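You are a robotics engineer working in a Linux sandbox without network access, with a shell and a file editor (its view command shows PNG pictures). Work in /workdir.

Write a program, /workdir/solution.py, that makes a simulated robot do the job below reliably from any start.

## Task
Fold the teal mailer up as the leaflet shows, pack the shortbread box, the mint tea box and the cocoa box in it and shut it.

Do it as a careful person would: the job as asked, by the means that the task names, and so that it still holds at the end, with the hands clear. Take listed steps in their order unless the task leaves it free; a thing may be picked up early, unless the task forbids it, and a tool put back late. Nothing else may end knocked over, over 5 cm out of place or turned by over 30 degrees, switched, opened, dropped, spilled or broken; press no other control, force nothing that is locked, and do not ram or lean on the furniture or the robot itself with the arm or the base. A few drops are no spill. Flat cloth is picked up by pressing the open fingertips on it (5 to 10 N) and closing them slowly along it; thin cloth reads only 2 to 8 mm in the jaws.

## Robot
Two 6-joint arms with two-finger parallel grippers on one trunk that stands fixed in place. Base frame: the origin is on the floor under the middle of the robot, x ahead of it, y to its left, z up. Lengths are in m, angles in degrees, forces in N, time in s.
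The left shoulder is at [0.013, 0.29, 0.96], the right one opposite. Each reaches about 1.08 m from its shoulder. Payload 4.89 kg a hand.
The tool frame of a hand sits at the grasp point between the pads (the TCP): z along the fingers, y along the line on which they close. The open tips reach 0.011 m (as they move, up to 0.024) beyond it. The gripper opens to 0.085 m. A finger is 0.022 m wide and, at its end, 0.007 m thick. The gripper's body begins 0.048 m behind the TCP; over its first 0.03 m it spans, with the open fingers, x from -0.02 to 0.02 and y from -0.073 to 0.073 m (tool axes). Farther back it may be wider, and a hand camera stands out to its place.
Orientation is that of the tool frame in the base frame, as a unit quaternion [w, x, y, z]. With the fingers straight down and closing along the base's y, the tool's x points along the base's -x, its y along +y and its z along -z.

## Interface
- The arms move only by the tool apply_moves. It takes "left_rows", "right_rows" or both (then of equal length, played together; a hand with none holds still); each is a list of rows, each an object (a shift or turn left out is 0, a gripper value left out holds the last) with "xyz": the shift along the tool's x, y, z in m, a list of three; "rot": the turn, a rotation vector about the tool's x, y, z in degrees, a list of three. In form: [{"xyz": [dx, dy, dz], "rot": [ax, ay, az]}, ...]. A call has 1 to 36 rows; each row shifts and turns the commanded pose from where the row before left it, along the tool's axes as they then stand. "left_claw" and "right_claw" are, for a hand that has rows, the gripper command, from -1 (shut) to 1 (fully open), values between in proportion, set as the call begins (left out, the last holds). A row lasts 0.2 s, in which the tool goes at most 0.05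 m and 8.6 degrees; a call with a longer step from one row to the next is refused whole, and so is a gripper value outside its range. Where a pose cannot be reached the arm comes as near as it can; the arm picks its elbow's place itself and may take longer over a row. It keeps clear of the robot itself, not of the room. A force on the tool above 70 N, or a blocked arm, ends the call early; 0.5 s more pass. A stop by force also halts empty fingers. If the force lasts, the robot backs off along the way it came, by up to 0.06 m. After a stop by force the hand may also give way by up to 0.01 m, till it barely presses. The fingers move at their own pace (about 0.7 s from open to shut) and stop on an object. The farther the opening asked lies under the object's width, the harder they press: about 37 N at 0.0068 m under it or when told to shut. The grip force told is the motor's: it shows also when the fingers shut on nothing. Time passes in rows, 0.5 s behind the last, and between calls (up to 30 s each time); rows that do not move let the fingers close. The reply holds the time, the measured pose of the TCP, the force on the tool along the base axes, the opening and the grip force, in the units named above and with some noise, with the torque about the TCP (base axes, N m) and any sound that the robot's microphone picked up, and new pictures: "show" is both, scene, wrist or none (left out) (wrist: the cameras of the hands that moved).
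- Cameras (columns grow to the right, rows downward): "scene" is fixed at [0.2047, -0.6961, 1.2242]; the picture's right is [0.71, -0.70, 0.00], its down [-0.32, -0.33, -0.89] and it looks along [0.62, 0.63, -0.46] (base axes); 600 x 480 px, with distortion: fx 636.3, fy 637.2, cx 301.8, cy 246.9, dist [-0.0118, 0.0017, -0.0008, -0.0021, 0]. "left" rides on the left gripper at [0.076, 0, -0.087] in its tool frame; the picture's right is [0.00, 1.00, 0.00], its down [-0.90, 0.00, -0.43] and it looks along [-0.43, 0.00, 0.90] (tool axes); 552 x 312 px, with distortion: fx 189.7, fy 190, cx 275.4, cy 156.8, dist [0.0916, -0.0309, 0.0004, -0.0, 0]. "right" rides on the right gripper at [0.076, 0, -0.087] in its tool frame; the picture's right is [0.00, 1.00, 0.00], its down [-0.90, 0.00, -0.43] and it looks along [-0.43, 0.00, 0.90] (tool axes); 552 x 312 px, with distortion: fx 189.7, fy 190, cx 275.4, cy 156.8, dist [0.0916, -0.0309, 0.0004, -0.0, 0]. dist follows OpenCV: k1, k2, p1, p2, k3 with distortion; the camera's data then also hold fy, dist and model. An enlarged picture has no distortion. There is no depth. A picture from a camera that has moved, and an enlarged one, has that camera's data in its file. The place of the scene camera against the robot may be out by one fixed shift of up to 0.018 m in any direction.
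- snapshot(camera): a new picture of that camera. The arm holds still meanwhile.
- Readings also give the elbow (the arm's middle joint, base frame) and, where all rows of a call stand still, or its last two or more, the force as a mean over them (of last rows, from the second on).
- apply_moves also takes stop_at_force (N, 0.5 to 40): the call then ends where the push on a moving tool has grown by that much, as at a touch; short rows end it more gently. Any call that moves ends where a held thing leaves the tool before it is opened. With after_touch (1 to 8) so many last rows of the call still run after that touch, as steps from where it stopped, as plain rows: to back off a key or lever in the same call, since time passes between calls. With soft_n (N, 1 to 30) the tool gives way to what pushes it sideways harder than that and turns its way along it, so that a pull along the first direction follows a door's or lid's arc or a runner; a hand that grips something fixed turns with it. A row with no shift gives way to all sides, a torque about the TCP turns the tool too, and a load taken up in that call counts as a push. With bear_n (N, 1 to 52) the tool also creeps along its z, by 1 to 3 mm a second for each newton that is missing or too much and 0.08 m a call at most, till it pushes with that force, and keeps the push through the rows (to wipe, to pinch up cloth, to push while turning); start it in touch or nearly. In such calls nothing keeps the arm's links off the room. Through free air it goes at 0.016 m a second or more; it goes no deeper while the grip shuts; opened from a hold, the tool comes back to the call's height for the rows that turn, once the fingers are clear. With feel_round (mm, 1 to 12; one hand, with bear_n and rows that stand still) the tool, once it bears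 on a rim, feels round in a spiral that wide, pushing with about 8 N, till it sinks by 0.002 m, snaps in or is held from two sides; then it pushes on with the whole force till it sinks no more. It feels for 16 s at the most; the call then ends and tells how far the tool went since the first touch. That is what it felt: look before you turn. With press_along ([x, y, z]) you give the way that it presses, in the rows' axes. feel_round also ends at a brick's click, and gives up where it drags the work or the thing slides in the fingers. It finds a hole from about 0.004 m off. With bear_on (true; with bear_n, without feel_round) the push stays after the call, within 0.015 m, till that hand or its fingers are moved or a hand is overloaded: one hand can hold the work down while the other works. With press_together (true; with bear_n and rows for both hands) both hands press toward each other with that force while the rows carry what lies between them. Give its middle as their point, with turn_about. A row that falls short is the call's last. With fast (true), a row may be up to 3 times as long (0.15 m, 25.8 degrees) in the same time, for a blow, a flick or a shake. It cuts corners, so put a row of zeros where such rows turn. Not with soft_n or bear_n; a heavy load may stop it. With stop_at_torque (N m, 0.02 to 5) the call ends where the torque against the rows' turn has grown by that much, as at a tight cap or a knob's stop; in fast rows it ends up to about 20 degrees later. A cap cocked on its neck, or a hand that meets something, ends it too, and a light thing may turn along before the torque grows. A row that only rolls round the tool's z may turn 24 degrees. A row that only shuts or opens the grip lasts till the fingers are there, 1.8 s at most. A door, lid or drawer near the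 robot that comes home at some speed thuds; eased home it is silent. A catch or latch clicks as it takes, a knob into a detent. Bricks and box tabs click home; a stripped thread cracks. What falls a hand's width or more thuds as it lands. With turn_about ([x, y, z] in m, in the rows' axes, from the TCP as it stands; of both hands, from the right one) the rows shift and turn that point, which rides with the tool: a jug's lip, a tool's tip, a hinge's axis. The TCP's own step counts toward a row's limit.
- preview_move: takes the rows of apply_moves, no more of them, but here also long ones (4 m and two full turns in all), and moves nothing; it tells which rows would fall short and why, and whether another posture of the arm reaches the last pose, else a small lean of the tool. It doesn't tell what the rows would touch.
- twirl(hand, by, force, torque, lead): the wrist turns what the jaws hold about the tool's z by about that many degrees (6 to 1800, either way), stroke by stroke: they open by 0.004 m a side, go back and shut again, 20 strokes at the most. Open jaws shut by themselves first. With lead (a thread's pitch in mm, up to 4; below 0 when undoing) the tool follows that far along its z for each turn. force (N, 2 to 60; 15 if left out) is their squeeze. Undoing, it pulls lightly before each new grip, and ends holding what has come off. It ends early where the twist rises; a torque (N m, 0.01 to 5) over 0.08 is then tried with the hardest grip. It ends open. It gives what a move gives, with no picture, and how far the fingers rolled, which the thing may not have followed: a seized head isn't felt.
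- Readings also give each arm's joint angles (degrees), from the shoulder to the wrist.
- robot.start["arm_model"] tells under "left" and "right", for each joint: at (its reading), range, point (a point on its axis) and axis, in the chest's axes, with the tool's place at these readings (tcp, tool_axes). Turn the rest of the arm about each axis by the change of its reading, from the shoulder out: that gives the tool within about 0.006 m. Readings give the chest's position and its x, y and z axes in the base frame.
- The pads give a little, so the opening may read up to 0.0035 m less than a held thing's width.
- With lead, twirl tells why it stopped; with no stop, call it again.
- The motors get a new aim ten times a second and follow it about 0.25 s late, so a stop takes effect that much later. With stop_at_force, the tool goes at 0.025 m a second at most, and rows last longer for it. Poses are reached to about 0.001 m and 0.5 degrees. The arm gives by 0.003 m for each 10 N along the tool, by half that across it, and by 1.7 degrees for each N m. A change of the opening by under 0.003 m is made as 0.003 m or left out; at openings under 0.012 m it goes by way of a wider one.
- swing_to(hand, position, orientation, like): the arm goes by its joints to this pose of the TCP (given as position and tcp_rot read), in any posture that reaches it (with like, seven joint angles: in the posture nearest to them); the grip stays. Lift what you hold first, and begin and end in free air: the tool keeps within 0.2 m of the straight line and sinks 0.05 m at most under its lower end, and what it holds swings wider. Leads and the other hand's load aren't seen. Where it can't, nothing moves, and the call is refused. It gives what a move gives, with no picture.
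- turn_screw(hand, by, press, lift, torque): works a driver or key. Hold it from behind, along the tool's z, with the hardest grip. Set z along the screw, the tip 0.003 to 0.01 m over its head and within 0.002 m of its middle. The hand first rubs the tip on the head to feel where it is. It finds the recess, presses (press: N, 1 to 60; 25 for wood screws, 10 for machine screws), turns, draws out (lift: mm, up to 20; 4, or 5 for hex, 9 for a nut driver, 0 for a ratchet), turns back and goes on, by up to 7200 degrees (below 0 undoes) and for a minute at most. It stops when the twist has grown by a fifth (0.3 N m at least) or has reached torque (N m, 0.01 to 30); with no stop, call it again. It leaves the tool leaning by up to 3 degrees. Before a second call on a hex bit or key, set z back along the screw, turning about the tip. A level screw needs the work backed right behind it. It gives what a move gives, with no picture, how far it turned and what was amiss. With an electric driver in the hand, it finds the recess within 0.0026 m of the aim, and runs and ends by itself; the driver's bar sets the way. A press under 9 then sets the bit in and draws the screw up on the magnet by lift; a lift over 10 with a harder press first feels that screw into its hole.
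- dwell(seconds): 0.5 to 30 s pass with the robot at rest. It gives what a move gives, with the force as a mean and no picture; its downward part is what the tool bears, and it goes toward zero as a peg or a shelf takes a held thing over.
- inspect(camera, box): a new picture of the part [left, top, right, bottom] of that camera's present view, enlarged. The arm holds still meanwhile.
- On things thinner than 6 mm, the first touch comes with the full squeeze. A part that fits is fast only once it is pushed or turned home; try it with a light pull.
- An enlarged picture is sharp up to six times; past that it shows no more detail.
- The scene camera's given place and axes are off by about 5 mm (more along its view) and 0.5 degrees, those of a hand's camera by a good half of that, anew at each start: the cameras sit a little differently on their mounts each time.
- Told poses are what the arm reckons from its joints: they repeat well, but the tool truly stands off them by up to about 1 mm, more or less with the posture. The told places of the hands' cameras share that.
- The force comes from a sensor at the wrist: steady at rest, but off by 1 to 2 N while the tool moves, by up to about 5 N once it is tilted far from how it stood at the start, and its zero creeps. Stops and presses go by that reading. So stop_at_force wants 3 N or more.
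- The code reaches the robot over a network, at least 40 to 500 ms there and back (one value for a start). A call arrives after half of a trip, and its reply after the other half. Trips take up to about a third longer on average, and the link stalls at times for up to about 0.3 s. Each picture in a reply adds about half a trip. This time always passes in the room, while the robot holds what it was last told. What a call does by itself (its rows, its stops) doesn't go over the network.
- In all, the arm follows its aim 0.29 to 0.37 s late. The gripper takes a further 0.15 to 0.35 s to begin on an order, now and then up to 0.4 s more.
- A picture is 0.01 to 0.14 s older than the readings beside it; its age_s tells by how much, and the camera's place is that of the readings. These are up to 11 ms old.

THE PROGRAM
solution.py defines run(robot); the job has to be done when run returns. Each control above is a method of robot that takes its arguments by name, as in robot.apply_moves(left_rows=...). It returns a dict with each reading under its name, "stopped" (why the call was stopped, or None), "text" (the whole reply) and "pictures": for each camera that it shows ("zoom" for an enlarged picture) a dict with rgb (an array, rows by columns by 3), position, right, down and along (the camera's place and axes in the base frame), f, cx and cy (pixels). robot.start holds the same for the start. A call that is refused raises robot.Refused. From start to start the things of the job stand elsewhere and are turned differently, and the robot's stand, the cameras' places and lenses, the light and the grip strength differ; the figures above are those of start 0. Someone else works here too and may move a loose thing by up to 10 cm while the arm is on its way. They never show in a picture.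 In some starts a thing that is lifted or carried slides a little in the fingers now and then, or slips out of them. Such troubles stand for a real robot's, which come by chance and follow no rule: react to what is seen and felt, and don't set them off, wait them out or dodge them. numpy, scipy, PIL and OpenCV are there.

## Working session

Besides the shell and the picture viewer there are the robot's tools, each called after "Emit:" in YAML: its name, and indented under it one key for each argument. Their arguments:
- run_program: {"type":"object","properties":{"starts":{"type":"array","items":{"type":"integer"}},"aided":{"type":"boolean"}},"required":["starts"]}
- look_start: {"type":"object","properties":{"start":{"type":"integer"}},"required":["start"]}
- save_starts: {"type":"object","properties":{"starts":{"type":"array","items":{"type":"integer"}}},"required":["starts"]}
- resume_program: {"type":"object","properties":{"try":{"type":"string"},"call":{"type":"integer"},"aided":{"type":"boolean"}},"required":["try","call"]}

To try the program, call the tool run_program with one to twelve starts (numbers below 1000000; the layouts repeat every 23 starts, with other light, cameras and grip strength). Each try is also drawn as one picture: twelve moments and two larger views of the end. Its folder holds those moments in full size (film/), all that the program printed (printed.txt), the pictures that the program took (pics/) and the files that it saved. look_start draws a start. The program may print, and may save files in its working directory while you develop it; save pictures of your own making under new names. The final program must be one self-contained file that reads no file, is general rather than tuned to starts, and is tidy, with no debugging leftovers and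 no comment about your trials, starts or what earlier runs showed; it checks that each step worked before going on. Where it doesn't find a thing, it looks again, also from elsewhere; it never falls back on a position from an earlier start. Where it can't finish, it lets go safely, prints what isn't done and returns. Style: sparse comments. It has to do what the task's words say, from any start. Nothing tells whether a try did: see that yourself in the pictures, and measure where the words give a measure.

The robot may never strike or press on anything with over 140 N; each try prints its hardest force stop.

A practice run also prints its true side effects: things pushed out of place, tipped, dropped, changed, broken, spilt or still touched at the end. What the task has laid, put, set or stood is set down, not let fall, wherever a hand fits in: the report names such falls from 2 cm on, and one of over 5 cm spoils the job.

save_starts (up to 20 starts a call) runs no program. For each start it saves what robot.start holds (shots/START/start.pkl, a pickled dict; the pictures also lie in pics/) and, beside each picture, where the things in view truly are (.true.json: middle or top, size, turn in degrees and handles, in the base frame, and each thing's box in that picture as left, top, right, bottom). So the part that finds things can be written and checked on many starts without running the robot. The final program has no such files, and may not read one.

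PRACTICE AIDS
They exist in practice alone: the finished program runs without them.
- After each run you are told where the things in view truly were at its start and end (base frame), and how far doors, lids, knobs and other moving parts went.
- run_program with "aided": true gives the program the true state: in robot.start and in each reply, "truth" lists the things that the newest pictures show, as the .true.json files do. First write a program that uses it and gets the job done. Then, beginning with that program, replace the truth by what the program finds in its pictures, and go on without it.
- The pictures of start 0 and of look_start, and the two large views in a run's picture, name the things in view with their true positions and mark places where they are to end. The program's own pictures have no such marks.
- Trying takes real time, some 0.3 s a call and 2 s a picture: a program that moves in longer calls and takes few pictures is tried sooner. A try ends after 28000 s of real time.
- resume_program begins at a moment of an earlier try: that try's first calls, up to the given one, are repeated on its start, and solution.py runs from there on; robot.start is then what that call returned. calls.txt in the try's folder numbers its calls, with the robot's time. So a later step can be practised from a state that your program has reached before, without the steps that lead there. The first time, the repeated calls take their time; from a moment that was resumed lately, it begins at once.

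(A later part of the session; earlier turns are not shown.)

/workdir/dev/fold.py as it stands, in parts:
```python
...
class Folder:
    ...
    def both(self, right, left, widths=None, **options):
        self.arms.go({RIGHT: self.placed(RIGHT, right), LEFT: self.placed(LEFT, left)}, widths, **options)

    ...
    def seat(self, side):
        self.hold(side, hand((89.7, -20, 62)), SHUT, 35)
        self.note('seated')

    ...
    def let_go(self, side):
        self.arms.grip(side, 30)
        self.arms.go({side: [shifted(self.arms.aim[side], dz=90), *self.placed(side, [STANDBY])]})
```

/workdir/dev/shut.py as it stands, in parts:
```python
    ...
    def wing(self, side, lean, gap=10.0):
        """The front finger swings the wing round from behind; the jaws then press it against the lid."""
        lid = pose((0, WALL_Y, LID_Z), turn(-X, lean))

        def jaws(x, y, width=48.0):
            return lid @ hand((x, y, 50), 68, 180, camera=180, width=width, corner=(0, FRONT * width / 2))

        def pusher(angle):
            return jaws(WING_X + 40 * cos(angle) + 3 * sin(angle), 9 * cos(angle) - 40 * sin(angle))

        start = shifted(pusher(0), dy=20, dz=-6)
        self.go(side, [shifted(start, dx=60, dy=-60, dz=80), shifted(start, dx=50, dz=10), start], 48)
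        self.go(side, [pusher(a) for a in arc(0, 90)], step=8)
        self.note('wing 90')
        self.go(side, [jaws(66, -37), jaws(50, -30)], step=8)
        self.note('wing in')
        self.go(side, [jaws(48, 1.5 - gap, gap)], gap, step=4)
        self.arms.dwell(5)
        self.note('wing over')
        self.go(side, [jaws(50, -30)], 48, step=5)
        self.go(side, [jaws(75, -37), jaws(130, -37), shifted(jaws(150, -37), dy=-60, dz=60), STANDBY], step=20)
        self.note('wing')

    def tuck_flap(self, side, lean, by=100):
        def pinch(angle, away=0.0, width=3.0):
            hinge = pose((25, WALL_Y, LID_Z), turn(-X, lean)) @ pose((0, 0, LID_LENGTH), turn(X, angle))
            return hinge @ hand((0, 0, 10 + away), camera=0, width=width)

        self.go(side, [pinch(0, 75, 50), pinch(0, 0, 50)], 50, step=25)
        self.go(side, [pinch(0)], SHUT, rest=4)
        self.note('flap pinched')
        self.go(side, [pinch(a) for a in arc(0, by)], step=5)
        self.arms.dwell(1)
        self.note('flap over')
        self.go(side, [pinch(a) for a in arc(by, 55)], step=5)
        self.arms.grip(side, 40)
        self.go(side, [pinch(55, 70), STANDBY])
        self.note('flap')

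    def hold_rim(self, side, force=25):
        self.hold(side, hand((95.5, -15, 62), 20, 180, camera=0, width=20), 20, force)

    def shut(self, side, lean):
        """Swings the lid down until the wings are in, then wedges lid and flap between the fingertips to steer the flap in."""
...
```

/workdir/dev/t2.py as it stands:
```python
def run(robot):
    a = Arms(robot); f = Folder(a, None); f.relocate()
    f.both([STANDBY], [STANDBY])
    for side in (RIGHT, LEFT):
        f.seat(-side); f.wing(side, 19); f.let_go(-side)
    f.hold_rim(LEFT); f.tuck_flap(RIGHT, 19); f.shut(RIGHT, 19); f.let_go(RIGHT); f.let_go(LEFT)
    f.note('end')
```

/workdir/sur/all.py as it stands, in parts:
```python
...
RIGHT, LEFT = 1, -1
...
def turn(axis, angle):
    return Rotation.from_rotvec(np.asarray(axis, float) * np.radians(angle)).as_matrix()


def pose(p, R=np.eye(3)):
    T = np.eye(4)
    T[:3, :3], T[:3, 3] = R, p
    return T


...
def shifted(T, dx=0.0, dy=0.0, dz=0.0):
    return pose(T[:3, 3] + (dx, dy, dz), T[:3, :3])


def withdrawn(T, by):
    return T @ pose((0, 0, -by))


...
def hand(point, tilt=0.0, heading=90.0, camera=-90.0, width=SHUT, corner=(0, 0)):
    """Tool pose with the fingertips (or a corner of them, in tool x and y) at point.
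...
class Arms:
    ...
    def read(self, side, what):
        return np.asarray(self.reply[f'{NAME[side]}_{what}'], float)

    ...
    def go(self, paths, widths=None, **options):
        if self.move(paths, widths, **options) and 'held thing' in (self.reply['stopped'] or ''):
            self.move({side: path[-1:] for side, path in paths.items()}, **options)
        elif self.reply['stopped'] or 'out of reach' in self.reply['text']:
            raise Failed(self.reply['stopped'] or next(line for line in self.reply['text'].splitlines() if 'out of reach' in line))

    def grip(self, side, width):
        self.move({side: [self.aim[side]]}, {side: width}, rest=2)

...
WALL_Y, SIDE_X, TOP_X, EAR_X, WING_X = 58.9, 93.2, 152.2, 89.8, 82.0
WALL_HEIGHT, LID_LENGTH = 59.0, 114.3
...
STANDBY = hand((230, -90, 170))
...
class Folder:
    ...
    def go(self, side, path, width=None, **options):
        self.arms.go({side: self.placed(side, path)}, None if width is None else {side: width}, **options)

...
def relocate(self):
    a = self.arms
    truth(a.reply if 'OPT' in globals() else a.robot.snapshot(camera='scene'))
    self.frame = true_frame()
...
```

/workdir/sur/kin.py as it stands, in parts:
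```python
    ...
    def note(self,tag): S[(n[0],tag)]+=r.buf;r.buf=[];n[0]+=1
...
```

```bash
cd /workdir; cat sur/sim.py; ls runs; ls runs/024_start19 runs/024_start19/film
```

```text
"""Local stand-in for the robot: mailer, two grippers, table (geometry checks only)."""
import numpy as np, mujoco, cv2, pickle, copy
from scipy.spatial.transform import Rotation as Rot
from scipy.spatial import ConvexHull
EAR=[(90,61.5),(142,61.5),(145,65),(145,100),(120,113.5),(90,116)]
WING=[(82,226.5),(132,208),(132,169),(123,153),(115,141),(108,134),(97,125.5),(90,123),(82,121.5)]
def rect(a,b,c,d): return [(a,c),(b,c),(b,d),(a,d)]
PAN={'front wall':('base',(0,-58.9),(-1,0),rect(-90,90,-117.3,-58.9),180),
 'back wall':('base',(0,58.9),(1,0),rect(-90,90,58.9,117.9),180),
 'lid':('back wall',(0,117.9),(1,0),rect(-82.5,82.5,117.9,232.2),165),
 'tuck flap':('lid',(0,232.2),(1,0),[(-77.5,232.2),(77.5,232.2),(77.5,263),(71,278.5),(55.5,285),(-55.5,285),(-71,278.5),(-77.5,263)],155)}
for s,n in((1,'right'),(-1,'left')):
    m=lambda P,t=1:[(s*x,t*y) for x,y in P];ax=(0,-s)
    PAN[n+' front ear']=('front wall',(s*89.8,-88),ax,m(EAR,-1),55)
    PAN[n+' back ear']=('back wall',(s*89.8,88),ax,m(EAR),55)
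    PAN[n+' lid wing']=('lid',(s*82,174),ax,m(WING),75)
    PAN[n+' outer wall']=('base',(s*93.2,0),ax,m(rect(93.2,152.2,-60.3,60.3)),120)
    PAN[n+' wall top']=(n+' outer wall',(s*152.2,0),ax,m(rect(152.2,159.1,-56,56)),112)
    PAN[n+' inner wall']=(n+' wall top',(s*159.1,0),ax,m([(159.1,-56),(216,-53),(216,53),(159.1,56)]),112)
BOX={'shortbread box':(.08,.045,.03),'mint tea box':(.075,.045,.036),'cocoa box':(.06,.042,.034)}
def tipz(h): return np.interp(h,[0,.011,.0225,.033,.0425],[.024,.0235,.0215,.017,.011])
def f(v): return ' '.join('%.6g'%x for x in np.ravel(v))
def xml(edge,mpose,boxes,starts):
    A='';
    def body(n,o):
        nonlocal A
        par,piv,ax,P,L=PAN[n];piv=np.array(piv,float)
        A+=f'<mesh name="{n}" vertex="{f([[(x-piv[0])/1e3,(y-piv[1])/1e3,z] for x,y in P for z in(-.0015,.0015)])}"/>'
        hi=175
        return f'<body name="{n}" pos="{f([*(piv-o)/1e3,0])}"><joint name="{n}" axis="{ax[0]} {ax[1]} 0" range="-100 {hi}" armature="2e-5" damping="0.002"/><geom name="{n}" class="card" type="mesh" mesh="{n}"/>'+''.join(body(c,piv) for c in PAN if PAN[c][0]==n)+'</body>'
    B=''.join(body(c,np.zeros(2)) for c in PAN if PAN[c][0]=='base')
    a=np.radians(mpose[2])/2
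    W=f'<body name="base" pos="{mpose[0]} {mpose[1]} .7415" quat="{np.cos(a)} 0 0 {np.sin(a)}"><freejoint/><geom name="base" class="card" type="box" size=".0932 .0589 .0015"/>{B}</body>'
    for n,(x,y,yaw) in boxes.items():
        a=np.radians(yaw)/2;s=np.array(BOX[n])/2
        W+=f'<body name="{n}" pos="{x} {y} {.74+s[2]}" quat="{np.cos(a)} 0 0 {np.sin(a)}"><freejoint/><geom name="{n}" type="box" size="{f(s)}" mass=".05"/></body>'
    A+=f'<mesh name="palm" vertex="{f([[x,s*y,z] for x in(-.02,.02) for s in(-1,1) for y,z in((.022,-.048),(.041,-.083),(.041,-.103))])}"/>'
    act=eq=''
    for i,h in enumerate(('left','right')):
        G=lambda n,r:f'<geom name="{h}:{n}" contype="{2<<i}" conaffinity="{1+(4>>i)}" mass="0.01" {r}/>'
        W+=f'<body name="{h}" gravcomp="1" pos="{f(starts[h])}" quat="0 0 1 0"><freejoint name="{h}"/><inertial pos="0 0 0" mass="3" diaginertia=".03 .03 .03"/>'
        W+=G('palm','type="mesh" mesh="palm"')+G('body','type="cylinder" size=".038 .05" pos="0 0 -.145"')+G('wrist','type="cylinder" size=".058 .055" pos="0 0 -.24"')
        W+=G('block','type="box" size=".012 .02 .018" pos="-.041 0 -.101"')+G('cam','type="box" size=".016 .014 .016" pos=".081 0 -.099"')+G('stalk','type="box" size=".02 .008 .008" pos=".05 0 -.112"')
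        for s in(1,-1):
            W+=G(f'link{s}','type="box" size=".015 .006 .03"')+G(f'inner{s}','type="box" size=".0195 .004 .027"')+G(f'drive{s}','type="box" size=".013 .006 .018"')
            W+=f'<body gravcomp="1" name="{h}{s}"><joint name="{h}{s}y" type="slide" axis="0 {s} 0" range="0 .0425" armature=".5" damping="150"/><joint name="{h}{s}z" type="slide" axis="0 0 1" armature=".5" damping="50"/>'
            W+=G(f'pad{s}',f'type="box" size=".011 .0035 .01875" pos="0 {s*.0035} -.01875"')+G(f'back{s}',f'type="box" size=".007 .003 .018" pos="0 {s*.0098} -.0245"')+G(f'fol{s}',f'type="box" size=".014 .014 .006" pos="0 {s*.0175} -.047"')+'</body>'
            act+=f'<position name="{h}{s}y" joint="{h}{s}y" kp="11000" forcerange="-37 37"/><position name="{h}{s}z" joint="{h}{s}z" kp="50000"/>'
        W+='</body>';eq+=f'<joint joint1="{h}1y" joint2="{h}-1y" solref=".004 1" solimp=".99 .999 .001"/>'
    return f'''<mujoco><option timestep="0.002" integrator="implicitfast" cone="elliptic" impratio="10"><flag multiccd="enable"/></option>
<default><geom friction="0.5" solref="0.004 1" solimp=".99 .999 .001"/><joint solreffriction=".004 1" solimpfriction=".999 .9999 .001" solreflimit=".004 1" solimplimit=".99 .999 .001"/><default class="card"><geom density="180"/></default></default>
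<asset>{A}</asset><worldbody><geom name="table" type="box" size=".35 .565 .015" pos="{edge+.35} -.085 .725"/>{W}</worldbody><equality>{eq}</equality><actuator>{act}</actuator></mujoco>'''
class Refused(Exception): pass
class Robot:
    Refused=Refused
    def __init__(s,edge=0.58,mpose=(0.622,0,-90),boxes={},keep=0.54,state=None):
        st={'left':(0.55,0.25,1.04),'right':(0.55,-0.3,1.04)};s.edge=edge;s.keep=keep
        s.m=m=mujoco.MjModel.from_xml_string(xml(edge,mpose,boxes,st));s.d=d=mujoco.MjData(m);s.boxes=boxes
        s.cmd={h:np.array([[-1,0,0,p[0]],[0,1,0,p[1]],[0,0,-1,p[2]],[0,0,0,1.]]) for h,p in st.items()}
        s.aim={h:s.cmd[h].copy() for h in st};s.w={h:.0425 for h in st};s.wn=dict(s.w);s.F={h:np.zeros(3) for h in st};s.bear={}
        for h in st:
            for k in(1,-1): d.joint(f'{h}{k}y').qpos=.0425;d.joint(f'{h}{k}z').qpos=.011
        s.j=np.array([m.joint(n).id for n in PAN]);s.qa=m.jnt_qposadr[s.j];s.da=m.jnt_dofadr[s.j];s.L=np.array([p[4] for p in PAN.values()])/180
        s.mx=np.zeros(len(PAN));s.n0=np.zeros(len(PAN));s.lock={};s.hist=[];s.seen={};s.names=[m.geom(i).name for i in range(m.ngeom)];s.peak=0
        s.bid={h:m.body(h).id for h in st};s.hd={h:m.jnt_dofadr[m.joint(h).id] for h in st}
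        for h in st: m.dof_damping[s.hd[h]:s.hd[h]+3]=350;m.dof_damping[s.hd[h]+3:s.hd[h]+6]=3
        for i,n in enumerate(PAN):
            for k,(q,mx,n0) in (state or {}).items():
                if n.endswith(k): d.qpos[s.qa[i]]=np.radians(q);s.mx[i]=mx;s.n0[i]=n0
        s.shape();mujoco.mj_forward(m,d);s.start=s.reply()
    def shape(s):
        m,d=s.m,s.d
        for h in s.w:
            o=float(d.joint(h+'1y').qpos[0]);t=tipz(o)
            K=np.array([np.interp(o,[0,.0225,.0425],[.055,.061,.062]),np.interp(o,[0,.0225,.0425],[-.063,-.075,-.09])])
            for k in(1,-1):
                for n,a,b in(('link',(o+.0255,t-.049),K),('inner',(o+.008,t-.047),(.013,-.083)),('drive',K,(.031,-.09))):
                    g=m.geom(f'{h}:{n}{k}');a=np.array(a)*(k,1);b=np.array(b)*(k,1);c=(a+b)/2;an=-np.arctan2(*(a-b))
                    g.pos[:]=(0,*c);g.quat[:]=(np.cos(an/2),np.sin(an/2),0,0);g.size[2]=np.linalg.norm(a-b)/2+.003;m.geom_sameframe[g.id]=0
                    m.geom_rbound[g.id]=.1;m.geom_aabb[g.id,3:]=g.size
                d.actuator(f'{h}{k}y').ctrl=s.wn[h];d.actuator(f'{h}{k}z').ctrl=t
            b=s.bid[h];m.bvh_aabb[m.body_bvhadr[b]:m.body_bvhadr[b]+m.body_bvhnum[b]]=(0,0,0,.35,.35,.35)
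    def crease(s,dt):
        q=np.degrees(s.d.qpos[s.qa]);s.mx=np.maximum(s.mx,np.abs(q));a=np.maximum(s.mx,21)
        M=np.interp(a,[21,35,50,180],[.27,.2,.17,.19])*s.L
        el=np.interp(a,[21,40,72,113,131,161,180],[21,30,44,62,69,77,84])
        sg=np.sign(q-s.n0);over=np.maximum(np.abs(q-s.n0)-np.where(sg*s.n0<0,np.minimum(el,30),el),0);s.n0+=sg*over
        tgt=s.keep*q;cr=(q>40)&(tgt>s.n0);s.n0[cr]+=(tgt-s.n0)[cr]*dt/2.5
        k=M/(el+7.8);s.m.jnt_stiffness[s.j]=np.degrees(k);s.m.qpos_spring[s.qa]=np.radians(s.n0);s.m.dof_frictionloss[s.da]=k*7.8
        for n in('left','right'):
            i=[list(PAN).index(n+t) for t in(' outer wall',' wall top',' inner wall')]
            if abs(q[i[0]]-90)<5 and abs(q[i].sum()-270)<4 and q[i[1]]>75: s.lock[n]=1
            if n in s.lock:
                s.m.jnt_stiffness[s.j[i]]=3;s.m.qpos_spring[s.qa[i]]=np.pi/2
    def tick(s):
        m,d=s.m,s.d
        for h in s.w: s.wn[h]+=np.clip(s.w[h]-s.wn[h],-.0012,.0012)
        s.shape();s.crease(.02)
        for h in s.w:
            b=s.bid[h];s.aim[h][:3,3]+=(s.cmd[h][:3,3]-s.aim[h][:3,3])*.25
            s.aim[h][:3,:3]=Rot.from_rotvec(Rot.from_matrix(s.cmd[h][:3,:3]@s.aim[h][:3,:3].T).as_rotvec()*.25).as_matrix()@s.aim[h][:3,:3]
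            R=d.xmat[b].reshape(3,3);F=R@(np.array([6000,6000,3300])*(R.T@(s.aim[h][:3,3]-d.xpos[b])))
            d.xfrc_applied[b,:3]=F;d.xfrc_applied[b,3:]=34*Rot.from_matrix(s.aim[h][:3,:3]@R.T).as_rotvec()
        mujoco.mj_step(m,d,10)
        for h in s.w: s.F[h]=np.zeros(3)
        c6=np.zeros(6)
        for i,c in enumerate(d.contact):
            a,b=s.names[c.geom1],s.names[c.geom2]
            if ':' in a or ':' in b:
                mujoco.mj_contactForce(m,d,i,c6);F=c.frame.reshape(3,3).T@c6[:3]
                for n,k in((a,-1),(b,1)):
                    if ':' in n: s.F[n.split(':')[0]]+=k*F
                key=tuple(sorted((a,b),key=lambda n:':' not in n))
                if c6[0]>.05 and not(key[1]=='base' and 'pad' in key[0]): s.seen[key]=max(s.seen.get(key,0),c6[0])
        s.peak=max(s.peak,*[np.linalg.norm(v) for v in s.F.values()])
        for h,(n,ax) in s.bear.items(): s.cmd[h][:3,3]+=ax*np.clip((n+s.F[h]@ax)*.0006,-.016,.016)*.02
        if round(d.time/.02)%25==0: s.hist.append(s.frame())
    def frame(s): return dict(t=s.d.time,pos=s.d.geom_xpos.copy(),mat=s.d.geom_xmat.copy(),size=s.m.geom_size.copy())
    def reply(s,stopped=None):
        d=s.d;r={'stopped':stopped,'text':'','time_s':round(d.time,1),'pictures':{}}
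        for h in s.w:
            b=s.bid[h];r.update({h+'_position':d.xpos[b].round(4).tolist(),h+'_tcp_rot':d.xquat[b].tolist(),h+'_ft_force':s.F[h].round(1).tolist(),h+'_grip_width':round(2*float(d.joint(h+'1y').qpos[0]),4),h+'_grasp_force':float(abs(d.actuator(h+'1y').force[0]))})
        T=[]
        for n,b in(('teal mailer','base'),*[(k,k) for k in s.boxes]):
            R=d.body(b).xmat;T.append({'name':n,'centre':d.body(b).xpos.round(4).tolist(),'yaw':round(np.degrees(np.arctan2(R[3],R[0])),1),'tilt':round(np.degrees(np.arccos(min(R[8],1))),1)})
        r['truth']=T+[{'name':'teal mailer '+n,'now':round(float(np.degrees(d.qpos[a])))} for n,a in zip(PAN,s.qa)]
        return r
    def touched(s):
        o=' '.join(f'[{a}~{b} {v:.0f}]' for (a,b),v in s.seen.items())+f' peak {s.peak:.0f}';s.seen={};s.peak=0;return o
    def dwell(s,seconds):
        for _ in range(int(seconds/.02)): s.tick()
        return s.reply()
    def apply_moves(s,left_rows=None,right_rows=None,left_claw=None,right_claw=None,show=None,stop_at_force=None,bear_n=None,bear_on=False,press_along=(0,0,1),**kw):
        rows={h:r for h,r in(('left',left_rows),('right',right_rows)) if r};stopped=None
        for h,c in(('left',left_claw),('right',right_claw)):
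            if c is not None: s.w[h]=(c+1)*.02125-(.0035 if c==-1 else 0)
        for h in rows:
            s.bear.pop(h,None)
            if bear_n: s.bear[h]=(bear_n,s.cmd[h][:3,:3]@np.array(press_along,float))
        F0={h:s.F[h].copy() for h in rows}
        for i in range(len(next(iter(rows.values())))):
            n=10
            for h in rows:
                L=np.linalg.norm(rows[h][i].get('xyz',(0,0,0)));assert L<=.0501 and np.linalg.norm(rows[h][i].get('rot',(0,0,0))[:2])<=8.61
                if stop_at_force: n=max(n,int(L/.025/.02))
            base={h:s.cmd[h].copy() for h in rows};prev={h:np.zeros(3) for h in rows}
            for k in range(n):
                for h in rows:
                    p=base[h][:3,:3]@np.array(rows[h][i].get('xyz',(0,0,0)))*(k+1)/n;s.cmd[h][:3,3]+=p-prev[h];prev[h]=p
                    s.cmd[h][:3,:3]=base[h][:3,:3]@Rot.from_rotvec(np.radians(rows[h][i].get('rot',(0,0,0)))*(k+1)/n).as_matrix()
                s.tick()
                if stop_at_force and any(np.linalg.norm(s.F[h]-F0[h])>stop_at_force for h in rows): stopped='the force changed by as much as was asked'
                if any(np.linalg.norm(s.F[h])>70 for h in rows): stopped='force over 70 N'
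                if stopped: break
            if stopped:
                for h in rows: s.cmd[h][:3,3]=s.d.xpos[s.bid[h]];s.aim[h]=s.cmd[h].copy()
                break
        s.dwell(.5+(1 if bear_n else 0))
        if not bear_on:
            for h in rows: s.bear.pop(h,None)
        return s.reply(stopped)
    def meshes(s):
        m=s.m;out=[]
        for i,n in enumerate(s.names):
            t=m.geom_type[i]
            if t==7: a=m.mesh_vertadr[m.geom_dataid[i]];P=m.mesh_vert[a:a+m.mesh_vertnum[m.geom_dataid[i]]].astype(float)
            elif t==5: P=np.array([[np.cos(a),np.sin(a),z] for a in np.arange(12)*np.pi/6 for z in(-1,1)],float)
            else: P=np.array([[x,y,z] for x in(-1,1) for y in(-1,1) for z in(-1,1)],float)
            out.append((n,int(t),P,ConvexHull(P).simplices))
        return out
def render(meshes,fr,centre,az,el,span=0.42,px=400):
    a,e=np.radians([az,el]);al=np.array([np.cos(a)*np.cos(e),np.sin(a)*np.cos(e),-np.sin(e)]);rt=np.array([np.sin(a),-np.cos(a),0]);C=np.array([rt,np.cross(al,rt),al])
    img=np.full((px,px,3),255,np.uint8);zb=np.full((px,px),1e9);ids=np.zeros((px,px),int);L=np.array([-.3,-.55,-.78])
    for i,(n,t,P,S) in enumerate(meshes):
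        z=fr['size'][i];P=P if t==7 else P*((z[0],z[0],z[1]) if t==5 else z)
        Q=(P@fr['mat'][i].reshape(3,3).T+fr['pos'][i]-centre)@C.T/span*px+(px/2,px/2,0);mid=Q.mean(0)
        col=np.array((150,190,230) if n=='table' else ((60,60,230) if 'pad' in n else (170,130,110) if n[0]=='l' else (130,130,130)) if ':' in n else (60,200,60) if 'box' in n else (60,200,230) if 'ear' in n else (220,120,220) if 'wing' in n else (200,200,60))
        for tri in Q[S]:
            N=np.cross(tri[1]-tri[0],tri[2]-tri[0]);N/=np.linalg.norm(N)+1e-12
            if N@(tri[0]-mid)<0: N=-N
            if N[2]>-1e-3: continue
            lo=np.clip(np.floor(tri[:,:2].min(0)),0,px).astype(int);hi=np.clip(np.ceil(tri[:,:2].max(0))+1,0,px).astype(int)
            if (hi<=lo).any(): continue
            mk=np.zeros((hi[1]-lo[1],hi[0]-lo[0]),np.uint8);cv2.fillConvexPoly(mk,np.round((tri[:,:2]-lo)*16).astype(np.int32),1,shift=4)
            v,u=np.nonzero(mk);u=u+lo[0];v=v+lo[1];D=np.clip(tri[0,2]-(N[0]*(u-tri[0,0])+N[1]*(v-tri[0,1]))/N[2],tri[:,2].min(),tri[:,2].max());k=D<zb[v,u]
            zb[v[k],u[k]]=D[k];img[v[k],u[k]]=col*(.55+.45*max(N@L,0));ids[v[k],u[k]]=i
    img[:-1,:-1][(ids[:-1,:-1]!=ids[1:,:-1])|(ids[:-1,:-1]!=ids[:-1,1:])]//=2
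    cv2.putText(img,'%.1f'%fr['t'],(4,14),0,.45,(0,0,0));return img
002_start4
003_start19
004_start19
005_start19
006_start19
007_start12
008_start12
009_start12
010_start12
011_start12
012_start12
013_start19
014_start19
015_start19
016_start19
017_start19
018_start19
019_start19
020_start19
021_start19
022_start19
023_start19
024_start19
runs/024_start19:
calls.txt
film
film.png
log.txt
pics
printed.txt
solution.py

runs/024_start19/film:
00_40s.png
01_69s.png
02_109s.png
03_167s.png
04_217s.png
05_285s.png
06_326s.png
07_343s.png
08_366s.png
09_404s.png
10_426s.png
11_463s.png
```

```bash
cd /workdir; python3 sur/run.py core fold shut dbg t2 folded=1 2>&1 | cut -c1-420; python3 sur/kin.py core fold shut dbg t2
```

```text
[('tuck_flap', 383), ('go', 212), ('go', 173), ('move', 153)] Failed('the right hand cannot reach [761. -25. 937.]') [right:pad1~right wall top 9] [right:pad-1~right wall top 30] [left:pad-1~left wall top 16] [left:pad1~left wall top 8] peak 36 68.00000000002292
   6.2 seated      off [0. 0.] 0.0 tilt 0.0 | bw=84 fw=84 lbe=90 lfe=90 liw=90 low=90 lwt=91 l=-18 rbe=90 rfe=90 riw=90 row=90 rwt=90 | L [ 0. -1. 35.] 0 R [0. 0. 0.] 85 [L:pad1~L wall top 17] [L:pad-1~L wall top 9] peak 35
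  14.8 wing 90     off [-0. -0.] -0.1 tilt 1.9 | bw=91 fw=84 lbe=90 lfe=90 liw=89 low=90 lwt=92 l=-3 rbe=90 rfe=90 riw=90 rlw=85 row=90 rwt=90 | L [-6. -1. 37.] 0 R [ 3.  1. -1.] 48 [L:pad1~L wall top 17] [L:pad-1~L wall top 17] [R:back-1~R lid wing 3] [R:pad-1~R lid wing 3] peak 40
  16.5 wing in     off [ 0. -0.] 0.0 tilt 1.1 | bw=84 fw=84 lbe=90 lfe=90 liw=89 low=90 lwt=91 l=-13 rbe=90 rfe=90 riw=90 rlw=135 row=90 rwt=90 | L [-0. -1. 35.] 0 R [ 2. -1.  0.] 48 [R:pad-1~R lid wing 5] [L:pad1~L wall top 17] [L:pad-1~L wall top 16] peak 38
  22.2 wing over   off [ 0. -0.] -0.3 tilt 0.8 | bw=87 fw=84 lbe=90 lfe=90 liw=90 low=90 lwt=91 l=-14 rbe=90 rfe=90 riw=90 rlw=169 row=90 rwt=90 | L [-0.  0. 35.] 0 R [ 0.  1. -1.] 10 [R:pad-1~R lid wing 4] [L:pad1~L wall top 17] [L:pad-1~L wall top 10] [R:pad1~lid 5] peak 35
  28.4 wing        off [ 2. -3.] -2.1 tilt 0.4 | bw=84 fw=84 lbe=89 lfe=89 liw=90 low=89 lwt=91 l=-22 rbe=90 rfe=90 riw=90 rlw=84 row=90 rwt=90 | L [ 1.  1. 35.] 0 R [0. 0. 0.] 48 [R:pad-1~R lid wing 41] [L:pad1~L wall top 18] [L:pad-1~L wall top 12] [R:pad1~lid 35] peak 40
  36.3 seated      off [ 2. -3.] -2.1 tilt 0.0 | bw=84 fw=84 lbe=90 lfe=90 liw=90 low=90 lwt=90 l=-21 rbe=90 rfe=90 riw=90 rlw=84 row=90 rwt=91 | L [0. 0. 0.] 30 R [-1.  1. 35.] 0 [L:pad1~L wall top 25] [L:pad-1~L wall top 18] [L:pad-1~L inner wall 3] [R:pad1~R wall top 9] [R:pad-1~R wall top 17] peak 47
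  44.9 wing 90     off [ 2. -3.] -2.1 tilt 1.6 | bw=91 fw=84 lbe=90 lfe=90 liw=90 llw=81 low=90 lwt=90 l=-7 rbe=90 rfe=90 riw=89 rlw=84 row=90 rwt=91 | L [-2.  1. -1.] 48 R [ 4. -0. 35.] 0 [R:pad1~R wall top 10] [R:pad-1~R wall top 17] [L:back1~L lid wing 4] [L:pad1~L lid wing 3] peak 38
  46.6 wing in     off [ 2. -3.] -2.2 tilt 1.0 | bw=84 fw=84 lbe=90 lfe=90 liw=90 llw=132 low=90 lwt=90 l=-15 rbe=90 rfe=90 riw=89 rlw=84 row=90 rwt=91 | L [-2. -0.  0.] 48 R [ 0. -0. 35.] 0 [L:pad1~L lid wing 5] [R:pad1~R wall top 10] [R:pad-1~R wall top 17] peak 38
  52.3 wing over   off [ 2. -4.] -1.9 tilt 0.7 | bw=86 fw=84 lbe=90 lfe=90 liw=90 llw=169 low=90 lwt=90 l=-14 rbe=90 rfe=90 riw=89 rlw=85 row=90 rwt=91 | L [-0.  1. -0.] 10 R [-0.  0. 35.] 0 [L:pad1~L lid wing 4] [R:pad1~R wall top 9] [R:pad-1~R wall top 17] [L:pad-1~lid 5] peak 35
  58.5 wing        off [ 2. -4.] -1.9 tilt 0.0 | bw=84 fw=84 lbe=90 lfe=90 liw=90 llw=99 low=90 lwt=90 l=-16 rbe=90 rfe=90 riw=90 rlw=85 row=90 rwt=91 | L [0. 0. 0.] 48 R [-1. -1. 35.] 0 [R:pad1~R wall top 9] [R:pad-1~R wall top 18] [L:pad-1~lid 3] [L:pad1~L lid wing 2] peak 35
 real 9
625 -40 Failed('the right hand cannot reach [769. -65. 937.]') [10]
```

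View /workdir/runs/024_start19/film.png

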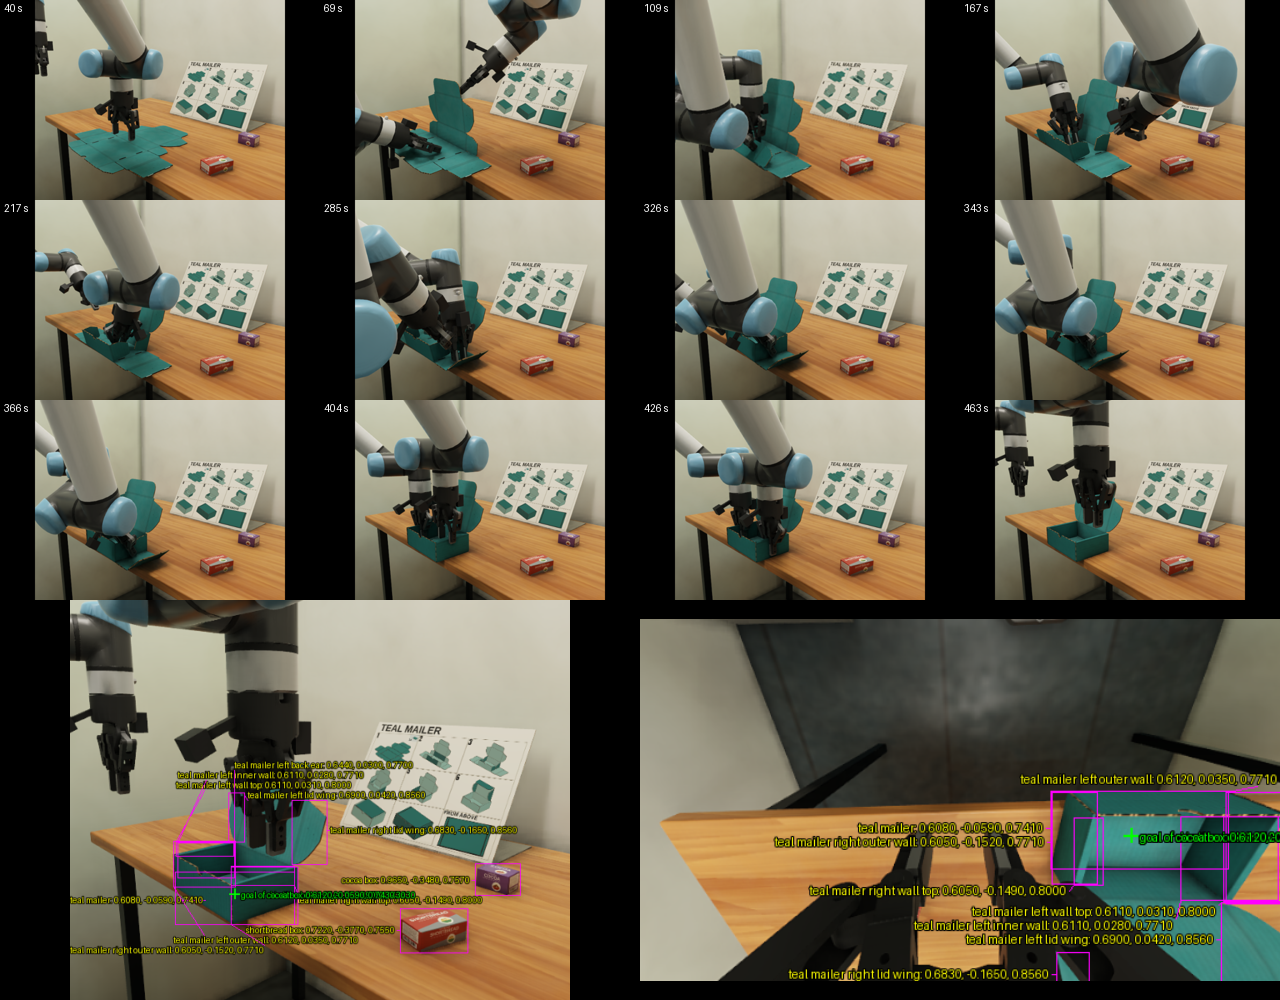

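```bash
cd /workdir; python3 - <<'E'
s=open('dev/shut.py').read()
s=s.replace("""        self.go(side, [jaws(50, -30)], 48, step=5)
        self.go(side, [jaws(75, -37), jaws(130, -37), shifted(jaws(150, -37), dy=-60, dz=60), STANDBY], step=20)
""","""        self.arms.grip(side, 68)
        self.go(side, [jaws(50, -57, 68)], step=8)
        self.go(side, [jaws(130, -57, 68), shifted(jaws(150, -57, 68), dy=-50, dz=50), STANDBY], step=25)
""")
s=s.replace("""            hinge = pose((25, WALL_Y, LID_Z), turn(-X, lean)) @ pose((0, 0, LID_LENGTH), turn(X, angle))
            return hinge @ hand((0, 0, 10 + away), camera=0, width=width)
""","""            hinge = pose((0, WALL_Y, LID_Z), turn(-X, lean)) @ pose((0, 0, LID_LENGTH), turn(X, angle))
            return withdrawn(hinge @ hand((40, 0, 22), 45, 180, camera=180, width=width), away)
""").replace("pinch(0, 75, 50), pinch(0, 0, 50)","pinch(0, 60, 50), pinch(0, 0, 50)").replace("pinch(55, 70)","pinch(55, 60)")
open('dev/shut.py','w').write(s)
open('dev/t2.py','w').write('''def run(robot):
    a = Arms(robot); f = Folder(a, None); f.relocate()
    f.both([STANDBY], [STANDBY])
    f.seat(LEFT); f.tuck_flap(RIGHT, 19); f.wing(RIGHT, 19); f.let_go(LEFT)
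    f.seat(RIGHT); f.wing(LEFT, 19); f.let_go(RIGHT)
    f.hold_rim(LEFT); f.shut(RIGHT, 19); f.let_go(RIGHT); f.let_go(LEFT)
    f.note('end')
''')
E
python3 sur/run.py core fold shut dbg t2 folded=1 2>&1 | cut -c1-480; python3 sur/kin.py core fold shut dbg t2
```

```text
   6.2 seated      off [0. 0.] 0.0 tilt 0.0 | bw=84 fw=84 lbe=90 lfe=90 liw=90 low=90 lwt=91 l=-18 rbe=90 rfe=90 riw=90 row=90 rwt=90 | L [ 0. -1. 35.] 0 R [0. 0. 0.] 85 [L:pad1~L wall top 17] [L:pad-1~L wall top 9] peak 35
  11.4 flap pinched off [-0. -0.] -0.2 tilt 0.0 | bw=89 fw=84 lbe=90 lfe=90 liw=90 low=90 lwt=91 l=-17 rbe=90 rfe=90 riw=90 row=90 rwt=90 | L [ 0. -5. 35.] 0 R [-1.  4. -4.] 0 [L:pad1~L wall top 20] [L:pad-1~L wall top 15] [R:pad1~tuck flap 62] [R:pad-1~tuck flap 51] peak 42
  16.7 flap over   off [ 13. -10.] -4.6 tilt 1.8 | bw=88 fw=84 lbe=89 lfe=89 liw=90 low=89 lwt=91 l=-16 rbe=90 rfe=90 riw=90 row=90 rwt=90 tf=100 | L [ 4. -0. 35.] 0 R [15.  2. 16.] 3 [R:pad1~tuck flap 97] [R:pad-1~tuck flap 82] [L:pad1~L wall top 31] [L:pad-1~L wall top 51] [R:pad-1~lid 111] peak 70
  23.4 flap        off [ 17. -15.] -6.5 tilt 5.4 | bw=84 fw=84 lbe=89 lfe=89 liw=90 low=89 lwt=91 l=-15 rbe=90 rfe=90 riw=90 row=90 rwt=90 tf=56 | L [-3.  1. 38.] 0 R [0. 0. 0.] 40 [R:pad1~tuck flap 58] [R:pad-1~tuck flap 53] [L:pad-1~L wall top 55] [R:pad-1~lid 10] peak 61
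  32.0 wing 90     off [ 20. -24.] -11.8 tilt 8.3 | bw=91 fw=84 lbe=90 lfe=89 liw=90 low=89 lwt=91 l=-7 rbe=90 rfe=90 riw=90 rlw=14 row=90 rwt=90 tf=55 | L [-5.  2. 35.] 0 R [2. 2. 0.] 48 [L:pad-1~L wall top 35] [R:back-1~R lid wing 5] [L:block~tuck flap 3] [R:fol-1~R lid wing 5] [R:back-1~lid 4] peak 39
  33.7 wing in     off [ 22. -29.] -14.3 tilt 9.3 | bw=91 fw=84 lbe=90 lfe=89 liw=90 low=89 lwt=91 l=-6 rbe=90 rfe=90 riw=90 rlw=8 row=90 rwt=90 tf=55 | L [-4.  2. 35.] 0 R [0. 0. 0.] 48 [L:block~tuck flap 3] [R:fol-1~R lid wing 4] [L:pad-1~L wall top 35] [R:fol-1~lid 3] peak 37
  39.4 wing over   off [ 22. -29.] -14.0 tilt 9.7 | bw=90 fw=84 lbe=90 lfe=89 liw=90 low=89 lwt=90 l=-7 rbe=90 rfe=90 riw=90 rlw=7 row=90 rwt=90 tf=54 | L [-5.  1. 35.] 0 R [0. 0. 0.] 10 [L:block~tuck flap 0] [L:pad-1~L wall top 35] peak 35
  46.5 wing        off [ 27. -46.] -22.6 tilt 12.3 | bw=89 fw=84 lbe=90 lfe=89 liw=90 low=89 lwt=90 l=-8 rbe=90 rfe=90 riw=90 rlw=7 row=90 rwt=90 tf=54 | L [-6.  3. 35.] 0 R [0. 0. 0.] 68 [L:pad-1~L wall top 36] [R:fol-1~lid 4] [L:block~tuck flap 2] [L:pad-1~L outer wall 36] [L:back-1~L wall top 36] [R:back-1~R lid wing 1] [R:pad-1~R lid wing 2] peak 39
  54.4 seated      off [ 34. -38.] -22.1 tilt 30.2 | bw=84 fw=84 lbe=90 lfe=90 liw=90 low=90 lwt=90 l=-15 rbe=90 rfe=90 riw=90 rlw=6 row=90 rwt=90 tf=69 | L [0. 0. 0.] 30 R [0. 0. 0.] 0 [L:back-1~L wall top 39] [L:back-1~L outer wall 61] [R:inner-1~tuck flap 1] [R:palm~tuck flap 1] [R:block~tuck flap 6] [R:link-1~R inner wall 4] peak 68
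  63.0 wing 90     off [ 33. -45.] -20.7 tilt 4.2 | bw=83 fw=84 lbe=90 lfe=90 liw=90 low=90 lwt=89 l=-18 rbe=89 rfe=89 riw=90 rlw=5 row=89 rwt=89 tf=69 | L [0. 0. 0.] 48 R [-2. -4. 35.] 0 [R:block~lid 4] [R:link-1~R inner wall 5] [R:fol-1~back wall 13] [R:link-1~back wall 12] [R:link-1~lid 1] peak 35
  64.7 wing in     off [ 33. -42.] -21.9 tilt 3.9 | bw=83 fw=84 lbe=89 lfe=89 liw=90 llw=-2 low=90 lwt=89 l=-18 rbe=89 rfe=89 riw=90 rlw=5 row=89 rwt=90 tf=69 | L [-16.   7.   2.] 49 R [ 0.  0. 35.] 0 [R:link-1~back wall 13] [R:block~lid 1] [R:link-1~lid 2] [R:link-1~R inner wall 8] [L:pad-1~L lid wing 17] peak 36
  70.4 wing over   off [ 35. -42.] -22.2 tilt 3.5 | bw=83 fw=84 lbe=89 lfe=89 liw=90 llw=30 low=89 lwt=89 l=-34 rbe=89 rfe=89 riw=90 rlw=4 row=89 rwt=89 tf=69 | L [-9.  3.  4.] 10 R [ 4. -6. 35.] 0 [R:link-1~back wall 15] [R:link-1~lid 3] [L:pad-1~L lid wing 22] [R:link-1~R inner wall 7] [R:block~lid 1] peak 36
  77.5 wing        off [ 35. -42.] -21.8 tilt 1.8 | bw=83 fw=84 lbe=89 lfe=89 liw=90 llw=-2 low=89 lwt=89 l=-21 rbe=89 rfe=89 riw=90 rlw=4 row=89 rwt=89 tf=69 | L [0. 0. 0.] 68 R [-0. -6. 35.] 0 [R:link-1~back wall 16] [L:pad-1~L lid wing 7] [R:link-1~lid 2] peak 43
  93.8 lid 60      off [ 44. -60.] -5.2 tilt 3.3 | bw=91 fw=84 lbe=90 lfe=90 liw=90 low=90 lwt=90 l=-7 rbe=90 rfe=90 riw=90 rlw=3 row=90 rwt=90 tf=71 | L [ 5. -0. 25.] 20 R [-0.  1.  1.] 48 [R:link-1~back wall 17] [R:link-1~lid 3] [R:link-1~R inner wall 27] [R:fol-1~back wall 19] [R:block~lid 1] [L:pad1~table 6] [L:pad-1~table 6] [R:back1~lid 1] [R:fol1~tuck flap 2] peak 51
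  95.7 lid 28      off [  45. -174.] -0.9 tilt 108.1 | bw=85 fw=84 lbe=90 lfe=90 liw=90 low=90 lwt=90 l=9 rbe=90 rfe=90 riw=90 rlw=2 row=90 rwt=90 tf=70 | L [ 5. -0. 25.] 20 R [0. 0. 0.] 48 [L:pad1~table 7] [L:pad-1~table 8] [R:back1~lid 6] [R:fol1~tuck flap 19] [L:block~L lid wing 1] [R:fol1~lid 9] peak 25
  98.6 lid off     off [   11. -1473.] 5.3 tilt 35.0 | bw=84 fw=84 lbe=90 lfe=90 liw=90 low=90 lwt=90 l=9 rbe=90 rfe=90 riw=90 rlw=2 row=90 rwt=90 tf=70 | L [ 5. -0. 25.] 20 R [0. 0. 0.] 48 [L:pad1~table 6] [L:pad-1~table 6] peak 25
 102.5 wedged      off [  -34. -3041.] -3.9 tilt 13.8 | bw=84 fw=84 lbe=90 lfe=90 liw=90 low=90 lwt=90 l=8 rbe=90 rfe=90 riw=90 rlw=2 row=90 rwt=90 tf=70 | L [ 5. -0. 25.] 20 R [0. 0. 0.] 48 [L:pad1~table 6] [L:pad-1~table 6] peak 25
 104.2 entered     off [  -48. -3767.] 6.7 tilt 13.5 | bw=84 fw=84 lbe=90 lfe=90 liw=90 low=90 lwt=90 l=8 rbe=90 rfe=90 riw=90 rlw=2 row=90 rwt=90 tf=70 | L [ 5. -0. 25.] 20 R [0. 0. 0.] 48 [L:pad1~table 6] [L:pad-1~table 6] peak 25
 106.1 down        off [  -81. -4541.] 4.1 tilt 4.8 | bw=84 fw=84 lbe=90 lfe=90 liw=90 low=90 lwt=90 l=8 rbe=90 rfe=90 riw=90 rlw=2 row=90 rwt=90 tf=70 | L [ 5. -0. 25.] 20 R [0. 0. 0.] 48 [L:pad1~table 6] [L:pad-1~table 6] peak 25
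 106.8 released    off [  -92. -4763.] 5.5 tilt 136.4 | bw=84 fw=84 lbe=90 lfe=90 liw=90 low=90 lwt=90 l=8 rbe=90 rfe=90 riw=90 rlw=2 row=90 rwt=90 tf=70 | L [ 4. -0. 25.] 20 R [0. 0. 0.] 48 [L:pad1~table 6] [L:pad-1~table 6] peak 25
 113.5 pressed     off [ -168. -7593.] 3.1 tilt 6.4 | bw=84 fw=84 lbe=90 lfe=90 liw=90 low=90 lwt=90 l=7 rbe=90 rfe=90 riw=90 rlw=2 row=90 rwt=90 tf=70 | L [ 4. -0. 25.] 20 R [0. 0. 0.] 45 [L:pad1~table 6] [L:pad-1~table 6] peak 25
 121.1 end         off [  -259. -10697.] 5.0 tilt 36.7 | bw=84 fw=84 lbe=90 lfe=90 liw=90 low=90 lwt=90 l=6 rbe=90 rfe=90 riw=90 row=90 rwt=90 tf=70 | L [0. 0. 0.] 30 R [0. 0. 0.] 30 [L:pad1~table 12] [L:pad-1~table 12] peak 48
 real 13
```

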